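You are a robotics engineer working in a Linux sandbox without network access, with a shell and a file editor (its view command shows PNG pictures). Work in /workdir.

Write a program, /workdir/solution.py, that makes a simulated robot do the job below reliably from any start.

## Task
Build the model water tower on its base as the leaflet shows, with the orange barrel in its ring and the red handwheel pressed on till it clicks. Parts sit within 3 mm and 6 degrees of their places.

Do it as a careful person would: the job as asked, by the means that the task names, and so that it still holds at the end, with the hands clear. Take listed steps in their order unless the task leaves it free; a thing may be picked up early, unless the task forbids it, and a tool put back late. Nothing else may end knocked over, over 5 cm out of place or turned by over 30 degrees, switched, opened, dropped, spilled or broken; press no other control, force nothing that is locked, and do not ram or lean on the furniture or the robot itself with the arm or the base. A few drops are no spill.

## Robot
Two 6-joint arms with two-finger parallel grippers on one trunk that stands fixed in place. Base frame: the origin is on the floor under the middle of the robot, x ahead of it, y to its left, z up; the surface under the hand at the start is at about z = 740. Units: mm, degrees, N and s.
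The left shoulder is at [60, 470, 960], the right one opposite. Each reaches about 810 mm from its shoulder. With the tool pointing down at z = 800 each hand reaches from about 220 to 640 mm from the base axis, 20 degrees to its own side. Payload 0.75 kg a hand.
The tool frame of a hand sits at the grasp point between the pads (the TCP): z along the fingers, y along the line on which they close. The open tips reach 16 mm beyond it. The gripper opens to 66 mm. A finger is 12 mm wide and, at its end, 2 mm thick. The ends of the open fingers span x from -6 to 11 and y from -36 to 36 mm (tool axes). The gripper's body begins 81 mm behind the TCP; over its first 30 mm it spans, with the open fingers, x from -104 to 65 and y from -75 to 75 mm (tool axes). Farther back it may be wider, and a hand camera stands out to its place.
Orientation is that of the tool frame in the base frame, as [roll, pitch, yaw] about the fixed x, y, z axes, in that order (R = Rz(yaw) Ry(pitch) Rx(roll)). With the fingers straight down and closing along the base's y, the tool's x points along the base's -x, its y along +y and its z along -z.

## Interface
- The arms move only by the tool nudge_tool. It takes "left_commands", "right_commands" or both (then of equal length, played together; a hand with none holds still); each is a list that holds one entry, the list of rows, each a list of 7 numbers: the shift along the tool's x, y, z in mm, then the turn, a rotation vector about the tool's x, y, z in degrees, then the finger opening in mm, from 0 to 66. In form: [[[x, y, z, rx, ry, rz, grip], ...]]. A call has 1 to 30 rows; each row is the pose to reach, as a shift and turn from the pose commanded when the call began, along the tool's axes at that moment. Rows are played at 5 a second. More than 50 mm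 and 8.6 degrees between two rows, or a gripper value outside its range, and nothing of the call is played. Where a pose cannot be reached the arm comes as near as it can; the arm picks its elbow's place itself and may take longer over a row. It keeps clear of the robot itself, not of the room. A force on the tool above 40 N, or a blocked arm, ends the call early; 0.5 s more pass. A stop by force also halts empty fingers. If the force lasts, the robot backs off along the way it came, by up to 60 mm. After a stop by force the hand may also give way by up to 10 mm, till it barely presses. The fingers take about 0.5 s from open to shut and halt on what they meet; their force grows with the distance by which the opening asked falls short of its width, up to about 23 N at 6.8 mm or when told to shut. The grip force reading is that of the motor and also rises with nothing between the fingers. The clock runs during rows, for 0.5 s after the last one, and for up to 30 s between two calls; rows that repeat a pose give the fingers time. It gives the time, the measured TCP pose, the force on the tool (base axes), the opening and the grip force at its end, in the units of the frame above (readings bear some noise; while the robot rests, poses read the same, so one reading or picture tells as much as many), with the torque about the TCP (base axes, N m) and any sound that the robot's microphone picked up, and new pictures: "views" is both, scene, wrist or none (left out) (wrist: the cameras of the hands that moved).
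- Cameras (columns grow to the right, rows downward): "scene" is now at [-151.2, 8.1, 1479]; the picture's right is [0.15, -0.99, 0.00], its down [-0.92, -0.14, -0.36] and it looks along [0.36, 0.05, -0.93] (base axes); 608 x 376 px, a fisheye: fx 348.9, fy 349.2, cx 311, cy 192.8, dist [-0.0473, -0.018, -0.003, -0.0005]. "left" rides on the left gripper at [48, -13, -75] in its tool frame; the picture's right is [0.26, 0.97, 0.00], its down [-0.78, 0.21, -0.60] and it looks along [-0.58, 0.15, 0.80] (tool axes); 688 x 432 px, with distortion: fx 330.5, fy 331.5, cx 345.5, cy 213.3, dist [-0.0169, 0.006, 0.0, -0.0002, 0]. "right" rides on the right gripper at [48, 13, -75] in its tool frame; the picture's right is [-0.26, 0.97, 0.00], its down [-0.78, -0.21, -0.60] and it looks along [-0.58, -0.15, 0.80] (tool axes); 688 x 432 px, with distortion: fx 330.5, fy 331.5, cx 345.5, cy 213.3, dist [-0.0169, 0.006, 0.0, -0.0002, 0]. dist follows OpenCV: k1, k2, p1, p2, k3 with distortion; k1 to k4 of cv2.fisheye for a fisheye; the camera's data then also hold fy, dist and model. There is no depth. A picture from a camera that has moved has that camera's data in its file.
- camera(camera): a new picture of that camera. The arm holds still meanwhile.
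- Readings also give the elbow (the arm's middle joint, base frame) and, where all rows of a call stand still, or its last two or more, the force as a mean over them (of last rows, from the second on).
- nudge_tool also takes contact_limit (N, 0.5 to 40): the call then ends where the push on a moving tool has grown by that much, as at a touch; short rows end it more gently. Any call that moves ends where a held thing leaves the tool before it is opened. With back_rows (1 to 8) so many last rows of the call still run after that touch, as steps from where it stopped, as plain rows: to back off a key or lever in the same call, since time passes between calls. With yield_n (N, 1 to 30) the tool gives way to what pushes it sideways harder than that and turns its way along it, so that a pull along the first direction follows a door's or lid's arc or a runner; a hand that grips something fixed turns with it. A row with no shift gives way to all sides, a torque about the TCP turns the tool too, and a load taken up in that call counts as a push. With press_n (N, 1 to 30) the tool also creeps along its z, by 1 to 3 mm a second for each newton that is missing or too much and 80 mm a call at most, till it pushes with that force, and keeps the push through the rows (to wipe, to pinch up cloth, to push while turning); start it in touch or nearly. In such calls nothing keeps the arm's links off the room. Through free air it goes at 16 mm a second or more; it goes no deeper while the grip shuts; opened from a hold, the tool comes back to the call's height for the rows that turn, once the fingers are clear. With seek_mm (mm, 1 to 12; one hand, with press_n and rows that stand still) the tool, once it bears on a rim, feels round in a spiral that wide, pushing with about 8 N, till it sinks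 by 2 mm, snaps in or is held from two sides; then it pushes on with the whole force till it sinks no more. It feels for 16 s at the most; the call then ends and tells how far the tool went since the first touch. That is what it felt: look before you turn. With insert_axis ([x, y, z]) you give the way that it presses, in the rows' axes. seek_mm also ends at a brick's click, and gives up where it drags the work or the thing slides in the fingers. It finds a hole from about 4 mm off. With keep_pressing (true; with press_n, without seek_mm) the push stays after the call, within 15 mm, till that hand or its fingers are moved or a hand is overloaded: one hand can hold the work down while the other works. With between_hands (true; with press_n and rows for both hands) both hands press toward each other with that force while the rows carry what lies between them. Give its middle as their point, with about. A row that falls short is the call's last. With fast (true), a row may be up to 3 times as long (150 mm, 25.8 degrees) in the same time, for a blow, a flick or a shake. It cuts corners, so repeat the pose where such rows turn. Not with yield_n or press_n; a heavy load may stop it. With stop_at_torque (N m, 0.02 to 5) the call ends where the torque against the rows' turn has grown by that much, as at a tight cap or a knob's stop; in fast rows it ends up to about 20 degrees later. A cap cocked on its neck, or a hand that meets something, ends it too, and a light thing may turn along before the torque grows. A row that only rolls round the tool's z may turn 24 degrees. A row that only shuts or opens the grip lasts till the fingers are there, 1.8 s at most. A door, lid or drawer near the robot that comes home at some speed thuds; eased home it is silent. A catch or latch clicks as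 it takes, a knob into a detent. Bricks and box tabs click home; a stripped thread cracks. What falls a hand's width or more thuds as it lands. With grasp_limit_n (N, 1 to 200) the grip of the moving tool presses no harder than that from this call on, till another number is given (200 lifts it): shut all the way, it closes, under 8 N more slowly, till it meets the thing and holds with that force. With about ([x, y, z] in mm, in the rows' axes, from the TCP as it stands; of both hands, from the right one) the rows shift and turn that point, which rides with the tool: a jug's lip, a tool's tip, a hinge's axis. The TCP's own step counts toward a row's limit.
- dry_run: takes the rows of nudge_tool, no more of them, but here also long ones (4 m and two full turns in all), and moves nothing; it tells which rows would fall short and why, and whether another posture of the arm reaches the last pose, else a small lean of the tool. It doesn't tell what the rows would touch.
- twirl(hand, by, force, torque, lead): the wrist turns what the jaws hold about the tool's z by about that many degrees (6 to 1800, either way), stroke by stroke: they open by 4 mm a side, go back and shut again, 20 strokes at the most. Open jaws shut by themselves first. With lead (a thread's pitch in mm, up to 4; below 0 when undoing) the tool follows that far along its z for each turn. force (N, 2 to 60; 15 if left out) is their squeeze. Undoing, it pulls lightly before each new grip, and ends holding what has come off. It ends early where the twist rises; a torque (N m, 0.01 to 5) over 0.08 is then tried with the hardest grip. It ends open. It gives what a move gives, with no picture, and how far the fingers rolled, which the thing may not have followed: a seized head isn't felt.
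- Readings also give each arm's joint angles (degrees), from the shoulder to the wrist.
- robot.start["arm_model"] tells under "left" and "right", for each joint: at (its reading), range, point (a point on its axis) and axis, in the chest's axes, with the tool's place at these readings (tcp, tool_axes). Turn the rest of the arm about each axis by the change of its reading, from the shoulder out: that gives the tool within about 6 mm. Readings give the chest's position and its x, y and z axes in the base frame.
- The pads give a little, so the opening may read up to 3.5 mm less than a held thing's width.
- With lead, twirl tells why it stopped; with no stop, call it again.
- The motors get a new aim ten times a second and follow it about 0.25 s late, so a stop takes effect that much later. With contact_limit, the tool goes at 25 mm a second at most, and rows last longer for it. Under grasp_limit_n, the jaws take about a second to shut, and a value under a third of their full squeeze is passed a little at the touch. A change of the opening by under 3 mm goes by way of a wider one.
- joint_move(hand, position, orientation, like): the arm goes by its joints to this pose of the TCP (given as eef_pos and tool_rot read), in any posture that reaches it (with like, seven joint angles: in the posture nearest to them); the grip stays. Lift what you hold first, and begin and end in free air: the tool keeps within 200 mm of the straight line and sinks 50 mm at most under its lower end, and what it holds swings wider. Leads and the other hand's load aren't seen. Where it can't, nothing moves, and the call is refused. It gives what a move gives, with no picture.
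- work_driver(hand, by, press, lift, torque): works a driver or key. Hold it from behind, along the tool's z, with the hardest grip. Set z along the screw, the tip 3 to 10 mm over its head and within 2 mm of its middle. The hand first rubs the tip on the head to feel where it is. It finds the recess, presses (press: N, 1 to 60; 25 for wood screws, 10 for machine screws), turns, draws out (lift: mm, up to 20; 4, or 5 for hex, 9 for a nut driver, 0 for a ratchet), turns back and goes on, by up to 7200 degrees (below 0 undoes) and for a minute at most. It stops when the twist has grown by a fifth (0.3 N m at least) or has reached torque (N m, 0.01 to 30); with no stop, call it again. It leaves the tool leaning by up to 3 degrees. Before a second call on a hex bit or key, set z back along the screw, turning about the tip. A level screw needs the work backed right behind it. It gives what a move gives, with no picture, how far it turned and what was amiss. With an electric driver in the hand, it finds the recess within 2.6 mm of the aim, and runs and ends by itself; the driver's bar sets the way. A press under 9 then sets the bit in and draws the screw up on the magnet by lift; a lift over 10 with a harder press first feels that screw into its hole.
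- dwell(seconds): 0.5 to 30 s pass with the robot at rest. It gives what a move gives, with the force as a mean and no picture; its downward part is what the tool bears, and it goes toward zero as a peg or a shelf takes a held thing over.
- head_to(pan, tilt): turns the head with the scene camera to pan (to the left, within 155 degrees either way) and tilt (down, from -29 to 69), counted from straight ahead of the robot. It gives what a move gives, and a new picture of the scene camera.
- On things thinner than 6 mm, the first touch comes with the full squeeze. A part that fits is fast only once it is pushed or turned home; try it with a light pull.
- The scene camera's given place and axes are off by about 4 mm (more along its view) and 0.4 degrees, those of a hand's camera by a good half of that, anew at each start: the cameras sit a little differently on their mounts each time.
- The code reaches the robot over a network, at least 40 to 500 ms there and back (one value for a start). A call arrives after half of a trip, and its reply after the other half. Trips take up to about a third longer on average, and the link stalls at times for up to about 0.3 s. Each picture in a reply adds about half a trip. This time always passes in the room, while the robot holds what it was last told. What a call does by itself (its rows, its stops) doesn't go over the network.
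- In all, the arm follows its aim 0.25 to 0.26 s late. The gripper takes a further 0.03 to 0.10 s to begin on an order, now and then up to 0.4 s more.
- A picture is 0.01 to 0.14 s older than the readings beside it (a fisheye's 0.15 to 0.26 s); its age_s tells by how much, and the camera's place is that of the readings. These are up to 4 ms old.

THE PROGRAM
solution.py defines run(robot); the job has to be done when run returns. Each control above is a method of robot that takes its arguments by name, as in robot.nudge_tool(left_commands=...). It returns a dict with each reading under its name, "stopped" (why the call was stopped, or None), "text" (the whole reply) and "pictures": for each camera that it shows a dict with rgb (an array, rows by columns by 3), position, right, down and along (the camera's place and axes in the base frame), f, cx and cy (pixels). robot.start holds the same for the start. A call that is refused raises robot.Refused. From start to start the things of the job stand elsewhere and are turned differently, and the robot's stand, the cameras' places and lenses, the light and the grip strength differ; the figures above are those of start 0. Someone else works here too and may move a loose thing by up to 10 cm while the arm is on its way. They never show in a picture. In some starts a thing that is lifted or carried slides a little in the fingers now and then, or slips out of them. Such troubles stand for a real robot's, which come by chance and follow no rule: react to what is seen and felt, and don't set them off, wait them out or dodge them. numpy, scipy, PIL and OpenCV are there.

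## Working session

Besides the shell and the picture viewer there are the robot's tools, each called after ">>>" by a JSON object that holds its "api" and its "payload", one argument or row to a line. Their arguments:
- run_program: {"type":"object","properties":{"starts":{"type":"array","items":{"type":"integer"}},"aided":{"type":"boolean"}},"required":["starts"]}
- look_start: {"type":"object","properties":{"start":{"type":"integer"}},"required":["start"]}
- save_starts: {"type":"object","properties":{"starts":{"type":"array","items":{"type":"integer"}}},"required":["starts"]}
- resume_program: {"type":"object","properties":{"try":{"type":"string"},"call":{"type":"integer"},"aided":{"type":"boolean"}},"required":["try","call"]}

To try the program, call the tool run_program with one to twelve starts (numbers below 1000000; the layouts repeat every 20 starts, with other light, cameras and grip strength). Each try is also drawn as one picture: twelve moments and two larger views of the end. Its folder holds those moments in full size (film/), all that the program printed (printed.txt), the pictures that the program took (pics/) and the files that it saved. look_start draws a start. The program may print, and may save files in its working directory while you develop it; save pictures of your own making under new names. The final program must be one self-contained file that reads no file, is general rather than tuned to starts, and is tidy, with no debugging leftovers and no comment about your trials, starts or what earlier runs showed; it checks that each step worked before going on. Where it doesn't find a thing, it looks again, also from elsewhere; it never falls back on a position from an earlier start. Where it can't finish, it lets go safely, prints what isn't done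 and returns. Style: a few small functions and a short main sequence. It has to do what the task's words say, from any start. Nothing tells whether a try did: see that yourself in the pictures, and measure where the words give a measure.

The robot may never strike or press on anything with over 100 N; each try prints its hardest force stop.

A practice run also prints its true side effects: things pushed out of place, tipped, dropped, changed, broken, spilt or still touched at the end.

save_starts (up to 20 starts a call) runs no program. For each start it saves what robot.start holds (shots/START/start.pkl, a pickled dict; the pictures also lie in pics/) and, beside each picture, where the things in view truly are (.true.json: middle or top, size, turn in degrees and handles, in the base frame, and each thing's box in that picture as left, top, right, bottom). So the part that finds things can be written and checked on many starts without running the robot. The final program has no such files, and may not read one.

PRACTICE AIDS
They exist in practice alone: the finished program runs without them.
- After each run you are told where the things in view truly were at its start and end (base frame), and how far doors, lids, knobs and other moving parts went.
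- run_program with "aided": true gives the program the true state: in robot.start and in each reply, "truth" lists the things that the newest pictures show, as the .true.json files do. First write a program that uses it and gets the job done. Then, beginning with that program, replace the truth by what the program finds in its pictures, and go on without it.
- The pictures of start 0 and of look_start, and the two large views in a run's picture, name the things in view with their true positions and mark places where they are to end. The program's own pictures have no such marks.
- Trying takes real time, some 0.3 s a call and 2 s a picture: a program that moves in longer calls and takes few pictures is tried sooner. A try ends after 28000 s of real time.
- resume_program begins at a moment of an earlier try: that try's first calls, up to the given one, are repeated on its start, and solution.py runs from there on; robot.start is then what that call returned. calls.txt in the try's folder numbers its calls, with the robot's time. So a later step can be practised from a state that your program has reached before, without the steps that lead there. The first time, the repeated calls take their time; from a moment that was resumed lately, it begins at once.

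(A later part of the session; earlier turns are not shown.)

```bash
cd /workdir/dev; cat cell.py
```

```text
from kit import *
from vis import *


# ---------------------------------------------------------------- keeping clear

TABLE = 740
ROOM = [brick('dark', (-300, 195), (-700, 700), (700, 840)).hull, brick('dark', (0, 900), (-900, -690), (700, 1300)).hull]
FOREARM_HULL = brick('dark', (-30, 30), (-30, 30), (-260, 30)).hull
FAR = 30
GRID = 4
BENCH_X, BENCH_Y = range(215, 800, GRID), range(-660, 520, GRID)
BENCH = np.array(list(product(BENCH_X, BENCH_Y, [TABLE])), float)


class Trouble(Exception):
    """A step didn't go as it should."""


class Lost(Trouble):
    def __init__(self, name):
        super().__init__(f'the {name} is not where it should be')
        self.name = name


def clearance(scene, centres, radii, floor=TABLE):
    """The least gap between each set of balls and the table or the hulls of a scene, up to FAR."""
    gaps = np.minimum(centres[..., 2] - floor - radii, FAR)
    radii = np.broadcast_to(radii, gaps.shape)
    for hulls, T in scene:
        corners = apply(T, np.vstack([hull.corners for hull in hulls]))
        near = np.maximum(corners.min(0) - centres, centres - corners.max(0)).max(-1) - radii < FAR
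        if near.any():
            local = apply(inv(T), centres[near])
            gaps[near] = np.minimum(gaps[near], np.min([hull.gap(local) for hull in hulls], 0) - radii[near])
    return gaps.min(-1)


def arm_scene(hand, q, opening):
    frames = joint_frames(hand, q)
    return [(BODY_HULLS + finger_hulls(round(opening)), frames[-1]), ([FOREARM_HULL], frames[3])]


def stepped(hand, corners, length, angle):
    """Postures along straight lines between the corners, no farther apart than that; the first is left out."""
    path = []
    for start, end in zip(corners, corners[1:]):
        T = forward(hand, np.linspace(start, end, 5))
        steps = twist(inv(T[:-1]) @ T[1:])
        count = 4 * max(norm(steps[:, :3], axis=1).max() / length, norm(steps[:, 3:], axis=1).max() / angle)
        path += list(np.linspace(start, end, int(count) + 2)[1:])


def park_posture(hand):
    return inverse(hand, shifted(pointing(0, 5)[0], np.add(SHOULDER[hand], (240, 0, 120)) * [1, 0.85, 1]))


# ---------------------------------------------------------------- the robot and its room

class Cell:
    def __init__(self, robot):
        self.robot, self.belief = robot, Belief()
        self.known, self.command, self.width, self.reply = [], {}, {}, None
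        self.grip = dict.fromkeys(HANDS, OPEN)
        self.aim, self.side, self.trim, self.whites, self.gripped = {}, {}, {}, {}, {}
        self.clicks, self.bare, self.dice = 0, None, np.random.default_rng(0)
        self.take(robot.start)

    def take(self, reply):
        self.reply = reply
        self.clicks += 'click' in reply.get('text', '')
        for hand in HANDS:
            T = pose(reply[hand + '_eef_pos'], Rotation.from_euler('xyz', reply[hand + '_tool_rot'], True).as_rotvec(True))
            self.belief.read(hand, inverse(hand, T))
            self.width[hand] = reply[hand + '_gripper_width']

    def put(self, name, parent, T, spread):
        self.belief.set(name, parent, T, spread)
        self.known += [name] * (name not in self.known)

    def where(self, name):
        return self.belief.where(name)

    def held(self, hand):
        return [name for name in self.known if self.belief.parent[name] == hand]

    def family(self, name):
        """A thing and all that it carries."""
        return [name] + [member for other in self.known if self.belief.parent[other] == name for member in self.family(other)]

    def scene(self, without=()):
        """The hulls of the things and of the arms, each group with its pose."""
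        things = [(THINGS[name].hulls, self.where(name)) for name in self.known
                  if name not in without and self.belief.parent[name] not in without]
        return things + [part for hand in HANDS if hand not in without
                         for part in arm_scene(hand, self.belief.posture(hand), self.width[hand])]

    def room_for(self, hand, q, scene, opening=None, loaded=True):
        """The clearance of an arm, and of what it holds, in each of the postures."""
        balls = [hand_balls(round(opening or self.width[hand]))]
        for name in self.held(hand) if loaded else ():
            points = apply(self.belief.value[name], thinned(THINGS[name].shape.points, 80))
            balls.append(np.c_[points, np.ones(len(points))])
        return clearance(scene + [(ROOM, np.eye(4))], *arm_balls(hand, q, np.vstack(balls)))

    # moving

    def restart(self, hand):
        """Gives the arm a known command that holds it where it is."""
        q = self.aim[hand] = self.belief.joints[hand]
        self.command[hand], self.side[hand], self.trim[hand] = q - friction_band(hand, q)[0], np.zeros(6), np.zeros(6)
        T = forward(hand, self.command[hand])
        self.take(self.robot.joint_move(hand=hand, position=T[:3, 3].tolist(),
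                                        orientation=Rotation.from_matrix(T[:3, :3]).as_euler('xyz', True).tolist()))

    def play(self, hand, commands, **options):
        """Sends joint commands as rows of nudge_tool."""
        commands = stepped(hand, [self.command[hand], *commands], 46, 8)
        for first in range(0, len(commands), 30):
            batch = commands[first:first + 30]
            rows = twist(inv(forward(hand, self.command[hand])) @ forward(hand, batch))
            rows = np.c_[rows, np.full(len(rows), self.grip[hand])]
            self.take(self.robot.nudge_tool(**{hand + '_commands': [rows.tolist()]}, **options))
            self.command[hand] = batch[-1]
            stopped = self.reply['stopped']
            if stopped:
                self.restart(hand)
            for name in self.held(hand):
                if 'left the tool' in str(stopped) or self.width[hand] < self.gripped[hand] - 2.2:
                    self.put(name, None, self.where(name), np.ones(6))
                    raise Trouble(f'the {name} slipped out')
            if stopped:
                raise Trouble(f'the {hand} arm was stopped: {stopped}')

    def follow(self, hand, path, free=True, shake=0):
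        """Leads the arm through true postures; each joint's command runs ahead by its friction.

        What a move in free air falls short by is made up for in the next one. With shake the tool also circles."""
        wanted = path - self.belief.value[hand + ' joints']
        middle, half = friction_band(hand, wanted)
        sides = []
        for step in np.diff(np.vstack([self.belief.joints[hand] if free else self.aim[hand], wanted]), axis=0):
            self.side[hand] = np.where(abs(step) > 0.03, np.sign(step), self.side[hand])
            sides.append(self.side[hand])
        trims = self.trim[hand] * 0.93 ** np.arange(len(path))[:, None]
        commands = wanted - middle + sides * half + trims
        circle = shake * turn(2, 72 * np.arange(len(path)))[:, :3, 0]
        self.aim[hand] = wanted[-1]
        self.play(hand, [*inverse(hand, shifted(forward(hand, commands), circle)), commands[-1]] if shake else commands)
        if free:
            self.trim[hand] = np.clip(0.6 * (trims[-1] + wanted[-1] - self.belief.joints[hand]), -0.7, 0.7)
            self.aim[hand] = self.belief.joints[hand]

    def relax(self, hand):
        """Takes the load off the arm's joints."""
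        q = self.aim[hand] = self.belief.joints[hand]
        self.side[hand] = np.zeros(6)
        self.play(hand, [q - friction_band(hand, q)[0] + self.trim[hand] / 2])

    def posture_for(self, hand, T):
        q = inverse(hand, T @ inv(self.belief.value[hand]))
        if np.isnan(q).any() or (q < LOWEST - 5).any() or (q > HIGHEST + 4).any():
            raise Trouble(f'the {hand} arm cannot reach far enough')
        return q

    def slide(self, hand, T, step=12, free=True, shake=0):
        """Moves the tool along a straight line; unless it is free, from where it was last sent."""
        start = self.where(hand)
        if not free:
            start = forward(hand, self.aim[hand] + self.belief.value[hand + ' joints']) @ self.belief.value[hand]
        way = twist(inv(start) @ T)
        count = int(max(norm(way[:3]) / step, norm(way[3:]) / 4)) + 1
        poses = np.array([start @ moved(way * (i + 1) / count) for i in range(count)])
        self.follow(hand, self.posture_for(hand, poses), free, shake)

    def settle(self, hand, T, point, within, tries=4):
        """Corrects the tool's pose until a point that rides with it (base frame, at the goal) is in place."""
        for _ in range(tries):
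            error = self.where(hand) @ inv(T)
            miss = apply(error, [point])[0] - point
            if norm(miss * [1, 1, 0.3]) < within and norm(twist(error)[3:]) < within:
                return
            self.slide(hand, T, 6)

    def is_clear(self, hand, corners, scene):
        path = np.vstack([corners[0], stepped(hand, corners, 12, 4)])
        gaps = self.room_for(hand, path, scene)
        covered = np.r_[0, np.cumsum(norm(np.diff(forward(hand, path)[:, :3, 3], axis=0), axis=1))]
        wanted = np.minimum(gaps[0] + 0.15 * covered, gaps[-1] + 0.15 * (covered[-1] - covered))
        return (gaps > np.minimum(wanted, 20) - 2).all()

    def ways_out(self, hand, q, scene):
        """Postures in the open, above or behind a given one, that can be reached from it in a straight line."""
        T = forward(hand, q)
        ways = np.vstack([(0, 0, 1), -T[:3, 2], -pointing(np.arange(0, 360, 45), 45)[:, :3, 2]])
        vias = np.vstack([inverse(hand, shifted([T] * len(ways), size * ways)) for size in (45, 110, 190)])
        vias = np.vstack([vias, q - [(0, 8, 0, 0, 0, 0), (0, 16, -4, 0, 0, 0), (0, 28, -10, 0, 0, 0)]])
        vias = vias[np.isfinite(strain(vias))]
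        return [[via] for via in vias if self.room_for(hand, via, scene) > 18 and self.is_clear(hand, [q, via], scene)]

    def route(self, hand, goal):
        """Corners of a clear way to a posture, if there is one: straight, or by way of postures in the open."""
        scene, start = self.scene([hand]), self.belief.posture(hand)
        if self.is_clear(hand, [start, goal], scene):
            return [start, goal]
        routes = [[start, *out, *middle, *back, goal] for out, middle, back in
                  product([[], *self.ways_out(hand, start, scene)], ([], [park_posture(hand)]), [[], *self.ways_out(hand, goal, scene)])]
        blocked = set()
        for corners in sorted(routes, key=lambda r: norm(np.diff(r, axis=0) * [3, 3, 2, 1, 1, 0.5], axis=1).sum()):
            for leg in zip(map(tuple, corners), map(tuple, corners[1:])):
                if leg in blocked or not self.is_clear(hand, np.array(leg), scene):
                    blocked.add(leg)
                    break
            else:
                return corners

    def travel(self, hand, goal):
        corners, path = self.route(hand, goal), []
        if corners is None and not self.held(OTHER[hand]) and self.route(OTHER[hand], park_posture(OTHER[hand])):
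            self.park(OTHER[hand])
            corners = self.route(hand, goal)
        if corners is None:
            raise Trouble(f'there is no clear way for the {hand} arm')
        for start, end in zip(corners, corners[1:]):
            line = np.vstack([start, stepped(hand, [start, end], 40, 7.5)])
            path += [0.6 * line[0] + 0.4 * line[1], *line[1:-1], 0.3 * line[-2] + 0.7 * line[-1], line[-1]]
        self.follow(hand, np.array(path))

    def park(self, hand):
        if abs(self.belief.posture(hand) - park_posture(hand)).max() > 8:
            self.travel(hand, park_posture(hand))

    def make_room(self, hand, postures):
        """Parks the other arm if it is in the way of these postures."""
        other = OTHER[hand]
        if self.room_for(hand, postures, arm_scene(other, self.belief.posture(other), self.width[other])).min() < FAR - 5:
            self.park(other)

    def set_grip(self, hand, opening):
        if opening != self.grip[hand]:
            self.grip[hand] = opening
            self.play(hand, [self.command[hand]] * 3)

    # seeing

    def picture(self, camera):
        return self.view(camera, self.robot.camera(camera=camera)['pictures'][camera])

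    def view(self, camera, picture):
        view = View(picture, camera + ' eye')
        if camera not in HANDS:
            axes = Rotation.from_matrix(np.transpose([picture[key] for key in ('right', 'down', 'along')]))
            self.belief.set(view.eye, None, pose(picture['position'], axes.as_rotvec(True)), [4, 4, 6, 0.4, 0.4, 0.4])
        view.white = self.whites.get(camera, view.white)
        view.balance(apply(inv(self.where(view.eye)), BENCH[::9]))
        self.whites[camera] = view.white
        return view

    def screens(self, eye, without):
        back = inv(self.where(eye))
        own = self.belief.parent[eye]
        scene = [(THINGS[name].hulls, self.where(name)) for name in self.known if name not in without]
        for hand in HANDS:
            scene += ([(finger_hulls(round(self.width[hand])), self.where(hand))] if hand == own else
                      arm_scene(hand, self.belief.posture(hand), self.width[hand]))
        return [(hulls, back @ T, 0.7) for hulls, T in scene]

    def measure(self, view, name, strict=False):
        """Fits a thing near where it is believed to be. None: not in view; False: not there."""
        prior, spread = self.belief.between(view.eye, name), self.belief.doubt(view.eye, name)[0]
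        shape, screens = THINGS[name].shape, self.screens(view.eye, [name])
        T, information, match, count = fit(view, shape, prior, spread, screens)
        if count < 30:
            return None
        if match < 0.36 or strict and (match < 0.42 or view.paint_score(shape, visible_patches(view, shape, T, screens), T) < 0.2):
            return False
        self.belief.update(view.eye, name, T, information)
        return True

    def measure_mount(self, view, hand):
        """Learns from the open fingers how the camera sits on the hand."""
        prior, spread = self.belief.between(view.eye, hand), self.belief.doubt(view.eye, hand)[0]
        T, information, match, _ = fit(view, finger_shape(), prior, spread, starts=[pose((0, 0, z)) for z in (-3, 0, 3)])
        if match > 0.45:
            self.belief.update(view.eye, hand, T, information / 4)


# ---------------------------------------------------------------- viewpoints

GAZE = unit(np.array([0, -0.2, 1]))
VIEW_TURNS = every(pointing(np.arange(0, 360, 20), [0, 12, 24, 36, 48, 60, 72]), turn(2, [0, 40, -40, 90, -90]))


def in_sight(eye, points, scene):
    """Which points a hand's camera at that pose has between its open fingers, with nothing before them."""
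    x, y, z = apply(inv(eye), points).T
    seen = (abs(y) < 0.6 * z) & ((abs(x) < 0.3 * z) | (y < -0.3 * z) & (abs(x) < 0.9 * z))
    for hulls, T in scene:
        back = inv(T)
        for hull in hulls:
            seen &= ~hull.hides((back @ eye)[:3, 3], apply(back, points), -0.5)
    return seen


def viewpoint(cell, hand, points, scene, distance=170, elevation=45, unlike=(), hiding=()):
    """The cost and the best posture from which a hand's camera sees the points, along other lines than the unlike ones."""
    eyes = VIEW_TURNS @ MOUNT[hand]
    sights = np.tile(eyes[:, :3, :3] @ GAZE, (3, 1))
    reach = np.repeat([distance, 1.3 * distance, 1.8 * distance], len(eyes))
    tools = shifted(np.tile(VIEW_TURNS, (3, 1, 1)), points.mean(0) - reach[:, None] * sights - np.tile(eyes[:, :3, 3], (3, 1)))
    q = inverse(hand, tools)
    cost = (strain(q) + 2.5 * (reach / distance - 1) + ((np.degrees(np.arcsin(-sights[:, 2])) - elevation) / 25) ** 2
            + np.nan_to_num(abs(q - cell.belief.posture(hand)).max(1)) / 200)
    for sight in unlike:
        cost += 3 * np.exp(-(norm(sights - sight, axis=1) / 0.5) ** 2)
    order = np.argsort(cost)[:min(np.isfinite(cost).sum(), 400)]
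    order = order[cell.room_for(hand, q[order], scene, OPEN) > 22] if len(order) else order
    best = np.inf, None
    for i in order[:60]:
        if cost[i] < best[0]:
            seen = in_sight(tools[i] @ MOUNT[hand], points, hiding).mean()
            best = min(best, (cost[i] + 8 * (1 - seen) if seen > 0.3 else np.inf, q[i]), key=lambda b: b[0])
    return best
```

```bash
cd /workdir/dev; cat find.py plan.py
```

```text
from cell import *


# ---------------------------------------------------------------- finding loose things

TILE = 30
DEV = {}  # DEV
NOWHERE = pose((0, 0, -1000))
SWEEP = np.array(list(product((330, 590), (-480, -250, -20, 190, 390), [TABLE])))
Sighting = namedtuple('Sighting', 'score guess spread seen information')


def whole_shape(cell, name):
    """The shape of a thing with all that it carries."""
    if len(cell.family(name)) == 1:
        return THINGS[name].shape
    return Shape([copy(solid).move(cell.belief.between(name, member))
                  for member in cell.family(name) for solid in THINGS[member].shape.solids], 3)


def middle_of(shape, T):
    return apply(T, shape.patches).mean(-2)


def rough_spread(name, T, shift):
    """The covariance of a pose that is known only roughly; the thing rests on the table or on something flat."""
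    thing = THINGS[name]
    level = inv(T) @ pose(middle_of(thing.shape, T))
    spread = scatter([shift, shift, thing.lean + 1, thing.lean, thing.lean, min(10, 500 / thing.shape.radius)], level)
    keep = np.diag([1, 1, 1, 1, 1, 0.01 if thing.round else 1])
    return keep @ spread @ keep + 0.01 * np.eye(6)


def tile_places(view, eye, places):
    """Those of the places that lie about a tile apart in a picture."""
    pixels = view.project(apply(inv(eye), places))
    places, tiles = places[view.inside(pixels)], pixels[view.inside(pixels)] / (2 * TILE - 4)
    order = np.argsort(norm(tiles % 1 - 0.5, axis=1))
    return places[order][np.unique(tiles[order].astype(int), axis=0, return_index=True)[1]]


def resting_poses(thing, rests):
    """The poses in which a thing can lie with its middle over the origin."""
    poses = np.vstack([every(spins(24)[:24 // thing.turns if tilt(rest) % 180 < 1 else 24], rest) for rest in rests])
    return shifted(poses, middle_of(thing.shape, poses) * [-1, -1, 0])


def matches(view, eye, shape, T):
    """The best shifts along the table of a shape at T, within a tile of the picture: (score, pose)."""
    seen = inv(eye) @ T
    patches = np.flatnonzero((shape.facing @ seen[:3, :3].T * unit(apply(seen, shape.patches))).sum(1) < -0.25)
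    paint = view.paint_score(shape, thinned(patches, 60), seen, (TILE, TILE))
    index = facing_edges(shape, seen) if paint.max() > 0.25 else []
    if len(index) < 12:
        return []
    score = paint * view.edge_score(*outline(view, shape, thinned(index, 120), seen)[:2], (TILE, TILE))
    middle, *moves = view.project(apply(inv(eye), middle_of(shape, T) + np.eye(3, k=-1)))
    back = np.linalg.pinv(np.array(moves) - middle)
    rows, columns = np.nonzero(score == cv2.dilate(score, np.ones((5, 5))))
    return [(score[y, x], shifted(T, [*(2 * np.array([x, y]) - TILE) @ back, 0]))
            for y, x in sorted(zip(rows, columns), key=lambda at: -score[at])[:2]]


def likely_poses(cell, view, name, shape, places, count):
    """The poses, clear of other things, in which a thing would look most like some part of a picture."""
    thing, eye = THINGS[name], cell.where(view.eye)
    heights = (0,) if thing.lean < 1 else (2, 15) if view.eye != 'scene eye' else (9,)
    trials = [match for place, height, T in product(tile_places(view, eye, places), heights, resting_poses(thing, thing.rests))
              for match in matches(view, eye, shape, shifted(raised(T, height), place))]
    screens, poses = [(hulls, T, -1) for hulls, T, _ in cell.screens(view.eye, cell.family(name))], []
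    for _, T in sorted(trials, key=lambda match: -match[0])[:300]:
        middle = middle_of(shape, T)
        crowd = sum(norm(middle_of(shape, other) - middle) < shape.radius for other in poses)
        if len(poses) < count and crowd < 4 and unscreened(apply(inv(eye), [middle]), screens)[0]:
            poses.append(T)
    return poses


def sightings(cell, view, name, places=BENCH, count=10, hints=()):
    """Where a picture seems to show a loose thing, the best first."""
    shape, eye = whole_shape(cell, name), cell.where(view.eye)
    screens, others, found = cell.screens(view.eye, cell.family(name)), cell.scene(cell.family(name)), []
    for guess in [*hints, *likely_poses(cell, view, name, shape, places, count)]:
        spread, J = rough_spread(name, guess, 4 + 0.06 * shape.radius), cell.belief.jacobian(view.eye, guess)
        T, information, edges, used = fit(view, shape, inv(eye) @ guess, spread + J @ cell.belief.cov @ J.T, screens)
        paint = view.paint_score(shape, visible_patches(view, shape, T, screens), T).item()
        apart = np.mean(clearance(others, apply(eye @ T, shape.patches)[:, None], 0) > -5)
        found.append(Sighting(edges * paint * apart * min(1, used / 40), guess, spread, T, information))
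        DEV[found[-1].score] = edges, paint, apart, used  # DEV
    return sorted(found, key=lambda sighting: -sighting.score)


def adopt(cell, view, name, sighting):
    cell.put(name, None, sighting.guess, sighting.spread)
    cell.belief.update(view.eye, name, sighting.seen, sighting.information)


def around(point, radius):
    return BENCH[norm((BENCH - point)[:, :2], axis=1) < radius]


def overview(cell):
    for hand in HANDS:
        cell.park(hand)
    return cell.view('scene', cell.robot.head_to(pan=0, tilt=48)['pictures']['scene'])


def close_up(cell, points, without=(), hands=HANDS, **options):
    """A picture of the points by the hand that gets the best view of them, if any does."""
    scene, hiding = cell.scene(HANDS), cell.scene([*without, *HANDS])
    choices = [(*viewpoint(cell, hand, points, scene, hiding=hiding, **options), hand) for hand in hands]
    _, q, hand = min(choices, key=lambda choice: choice[0])
    if q is not None:
        cell.make_room(hand, q[None])
        cell.travel(hand, q)
        cell.set_grip(hand, OPEN)
        return cell.picture(hand)


def views_of(cell, name, count, hands=HANDS):
    """Close-ups of a thing from different sides."""
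    shape, sights = THINGS[name].shape, []
    for _ in range(count):
        view = close_up(cell, apply(cell.where(name), thinned(shape.points, 12)), cell.family(name), hands,
                        distance=150 + 0.7 * shape.radius, elevation=55, unlike=sights)
        if view:
            sights.append(cell.where(view.eye)[:3, :3] @ GAZE)
            yield view


def confirm(cell, name, guess):
    """Whether a thing is seen near a guessed pose, and at the same spot from another side."""
    shape, spotted = THINGS[name].shape, False
    cell.put(name, None, guess, rough_spread(name, guess, 8))
    for view in views_of(cell, name, 3):
        if spotted:
            if cell.measure(view, name, True):
                return True
            continue
        best = sightings(cell, view, name, around(middle_of(shape, guess), 50), 4, [guess])[0]
        if best.score < 0.17:
            return False
        adopt(cell, view, name, best)
        spotted = True
    return False


def guesses_for(cell, name):
    """Poses in which a thing may be: as it was, as the head's camera sees it, as the hands see it all over the table."""
    last = cell.where(name if name in cell.known else 'rack')
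    if name in cell.known:
        yield last
    cell.put(name, None, NOWHERE, np.ones(6))
    view = overview(cell)
    yield from [cell.where(view.eye) @ s.seen for s in sightings(cell, view, name) if s.score > 0.1][:7]
    for place in sorted(SWEEP, key=lambda place: norm(place - last[:3, 3])):
        cell.put(name, None, NOWHERE, np.ones(6))
        view = close_up(cell, thinned(around(place, 40), 12), distance=260, elevation=70)
        if view:
            yield from [cell.where(view.eye) @ s.seen for s in sightings(cell, view, name, around(place, 190)) if s.score > 0.2][:3]


def find(cell, name):
    shape, tried = THINGS[name].shape, []
    for guess in guesses_for(cell, name):
        middle = middle_of(shape, guess)
        if sum(norm(middle - other) < 15 + 0.3 * shape.radius for other in tried[-4:]) == 0:
            tried.append(middle)
            if confirm(cell, name, guess):
                return
    cell.put(name, None, NOWHERE, np.ones(6))
    raise Trouble(f'the {name} is nowhere to be seen')
from find import *


# ---------------------------------------------------------------- where things go, and by which grip

class Seat:
    """A part's place in the frame of the tower's base, or in the room if nothing holds it.

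    On the way down the part passes gates: (height above the place, what holds the gate, more things to go by)."""

    def __init__(self, holder, place, *gates, rise=30):
        self.holder, self.place, self.gates = holder, pose(place) if np.ndim(place) == 1 else place, gates
        self.rise = max([rise] + [gate[0] + 20 for gate in gates])

    def on(self, holder):
        return inv(SEATS[holder].place) @ self.place if holder in SEATS else self.place

    def where(self, cell, holder=None):
        return cell.where(holder or self.holder) @ self.on(holder or self.holder)


SEATS = {**{leg: Seat('base', np.add(corner, (0, 0, 15.2)), (16.1, 'base')) for leg, corner in zip(LEGS, CORNERS)},
         'frame': Seat('base', (0, 0, 68.2), (61.5, 'base', *LEGS)),
         'platform': Seat('frame', (0, 0, 119.1), (10.6, 'frame', *LEGS)),
         'ladder': Seat('base', np.add(SLOT, (0, 0, 15.2)), (108.9, 'platform'), (10, 'base')),
         'pipe': Seat('base', (0, 0, 15.2), (118.9, 'platform'), (14.1, 'base')),
         'green': Seat('platform', (0, 0, 124.1), (10, 'platform'), rise=48),
         'cream': Seat('green', (0, 0, 160.1), (7, 'green', 'platform')),
         'roof': Seat('cream', (0, 0, 196.1), (7, 'cream', 'green')),
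         'wheel': Seat('base', np.add(VALVE, (0, 0, 30.5)), (8.8, 'base')),
         'barrel': Seat('base', np.add(RING, (0, 0, 15.2)), (5.5, 'base'))}
BACK = 50
TAKING, LEAVING = 16, 8
RELAY = 3
Move = namedtuple('Move', 'hand grip seat rise symmetry')


def opening_for(width, slack):
    return min(OPEN, round(width + slack))


def grip_costs(cell, name, T, rise, scene, slack):
    """How awkward it is to grip a thing at T and to lift it, by hand, symmetry and grip."""
    thing = THINGS[name]
    tools = every(T, thing.symmetries, [grip.tool for grip in thing.grips])
    openings, extra = np.tile([(opening_for(grip.width, slack), grip.cost / 2) for grip in thing.grips],
                              (len(thing.symmetries), 1)).T
    costs, down = np.full((2, len(tools)), np.inf), np.flatnonzero(tools[:, 2, 2] < 0.05)
    tools, openings, extra = tools[down], openings[down], extra[down]
    stations = np.array([tools, tools @ pose((0, 0, -BACK / 2)), tools @ pose((0, 0, -BACK)), raised(tools, rise)])
    for side, hand in enumerate(HANDS):
        q = inverse(hand, stations)
        cost, gap = strain(q).max(0) + 2 * (1 + tools[:, 2, 2]) + extra, np.zeros(len(tools))
        for opening in set(openings[np.isfinite(cost)]):
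            usable = np.isfinite(cost) & (openings == opening)
            gap[usable] = cell.room_for(hand, q[:, usable], scene, opening, False).min(0)
        costs[side, down] = np.where(gap > 0, cost + 2 / (1 + abs(gap) / 2), np.inf)
    return costs.reshape(2, len(thing.symmetries), -1)


def map_bare_table(cell, view):
    """Notes how far each place on the table is from anything but the table and the tower's base."""
    points = apply(inv(cell.where(view.eye)), BENCH)
    x, y = np.clip(view.project(points), 0, view.size - 1).astype(int).T
    hue, brightness = (view.colours[y, x] - view.white)[:, :2], (view.colours[y, x] - view.white)[:, 2]
    under = ~unscreened(points, [(THINGS['base'].hulls, cell.belief.between(view.eye, 'base'), 9)])
    bare = (norm(hue - (0.01, -0.03), axis=1) < 0.12) & (-0.8 < brightness) & (brightness < 0.3) | under
    grid = cv2.medianBlur(bare.reshape(len(BENCH_X), -1).astype(np.uint8), 5)
    cell.bare = GRID * cv2.distanceTransform(np.pad(grid, 1), cv2.DIST_L2, 3)[1:-1, 1:-1]


def fits_on_table(cell, name, T, scene, margin):
    points = apply(T, np.vstack([THINGS[name].shape.patches[::3], THINGS[name].shape.corners[::3]]))
    x, y = np.clip(((points - BENCH[0])[:, :2] / GRID).round(), 0, np.subtract(cell.bare.shape, 1)).astype(int).T
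    return cell.bare[x, y].min() > margin and clearance(scene, points, 0, floor=0) > margin


def stops_for(cell, name, scene):
    """Free places, the nearest to both arms, at which a thing can be put down and gripped anew."""
    thing, stops = THINGS[name], []
    poses = resting_poses(thing, [thing.rests[-1 if thing.shape.corners[:, 2].max() > 100 else 0]])[::2]
    spots = BENCH[((BENCH - BENCH[0]) % (7 * GRID) == 0).all(1)]
    for spot in sorted(spots, key=lambda spot: max(norm(spot - shoulder) for shoulder in SHOULDER.values())):
        if len(stops) < 12 * len(poses) + 20:
            stops += [Seat(None, T) for T in shifted(poses, spot) if fits_on_table(cell, name, T, scene, 14)]
    return stops


def plan_move(cell, name, seat, daring):
    """The next move of a thing toward its seat: straight there, or to a stop on the table. Daring varies the choice."""
    thing, scene = THINGS[name], cell.scene([name, *HANDS])
    rise = seat.rise if norm((cell.where(name) - seat.where(cell))[:2, 3]) < 10 else 30
    here = grip_costs(cell, name, cell.where(name), rise, scene, TAKING)
    seats, costs = [seat], [grip_costs(cell, name, seat.where(cell), seat.rise, scene, LEAVING)]
    here, costs[0] = (cost + daring * cell.dice.random(cost.shape) for cost in (here, costs[0]))
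    if (here.min(1) + costs[0].min(1)).min() > RELAY + 3 + 2 * daring and name != 'base':
        seats += stops_for(cell, name, scene)
        costs += [grip_costs(cell, name, stop.place, stop.rise, scene, TAKING) for stop in seats[1:]]
    table = np.min(costs, 2)
    onward = np.r_[0, np.full(len(seats) - 1, np.inf)][:, None, None]
    for _ in range(3):
        onward[1:, 0, 0] = (table[1:] + (table + onward).min(0)).min((1, 2)) + RELAY + 4 * (name in RACK_PLACES)
    total = here.min(1) + table + onward
    if not np.isfinite(total.min()):
        raise Trouble(f'there is no way to grip the {name}')
    stop, side, index = np.unravel_index(total.argmin(), total.shape)
    first, second = (thing.symmetries[cost[side, :, index].argmin()] for cost in (here, costs[stop]))
    grip = thing.grips[index]
    return Move(HANDS[side], grip._replace(tool=second @ grip.tool), seats[stop], rise, first @ inv(second))


def building_cost(cell, base, taking, limit):
    """How awkward it would be to build on a base at that pose; the count ends at the limit."""
    tower = [(THINGS['base'].hulls, base)] + [(THINGS[name].hulls, base @ seat.place) for name, seat in SEATS.items()]
    around, total = [(THINGS[name].hulls, cell.where(name)) for name in ('rack', 'leaflet') if name in cell.known], 0
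    for name in ('wheel', 'ladder', 'barrel', *LEGS, 'pipe', 'platform', 'frame'):
        scene = around + tower[:list(SEATS).index(name) + 1]
        there = grip_costs(cell, name, base @ SEATS[name].place, SEATS[name].rise, scene, LEAVING).min(1)
        relayed = np.inf if name in RACK_PLACES else taking[name].min() + there.min() + RELAY
        total += max(0, min((taking[name] + there).min(), relayed) - 1)
        if total >= limit:
            break
    return total


def best_base_pose(cell):
    """Where the base should stand for the arms to reach every seat; as near as may be to where it is."""
    start, scene = cell.where('base'), cell.scene(['base', *HANDS])
    taking = {name: grip_costs(cell, name, cell.where(name), 30, cell.scene(['base', *HANDS, *list(SEATS)[:i + 1]]), TAKING).min(1)
              for i, name in enumerate(SEATS)}
    holding = grip_costs(cell, 'base', start, 30, scene, TAKING).min(1)
    best = building_cost(cell, start, taking, np.inf), None
    shifts = [(0, 0), (-42, 0), (42, 0), *product([-22, -85, -125, -160], (0, 18, 36, -18, -36))]
    moves = [(3 + norm(shift) / 50 + abs(angle) / 40 + 5 * (norm(shift) > 45 or abs(angle) > 27), shift, angle)
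             for shift, angle in product(shifts, (0, 13, -13, 26, -26, 55, -55, 85, -85))]
    for cost, shift, angle in sorted(moves):
        T = shifted(start @ turn(2, angle), (*shift, 0))
        if cost < best[0] and fits_on_table(cell, 'base', T, scene, 5) \
                and np.isfinite((holding + grip_costs(cell, 'base', T, 30, scene, LEAVING).min(1)).min()):
            best = min(best, (cost + building_cost(cell, T, taking, best[0] - cost), T), key=lambda b: b[0])
    return best[1]
```

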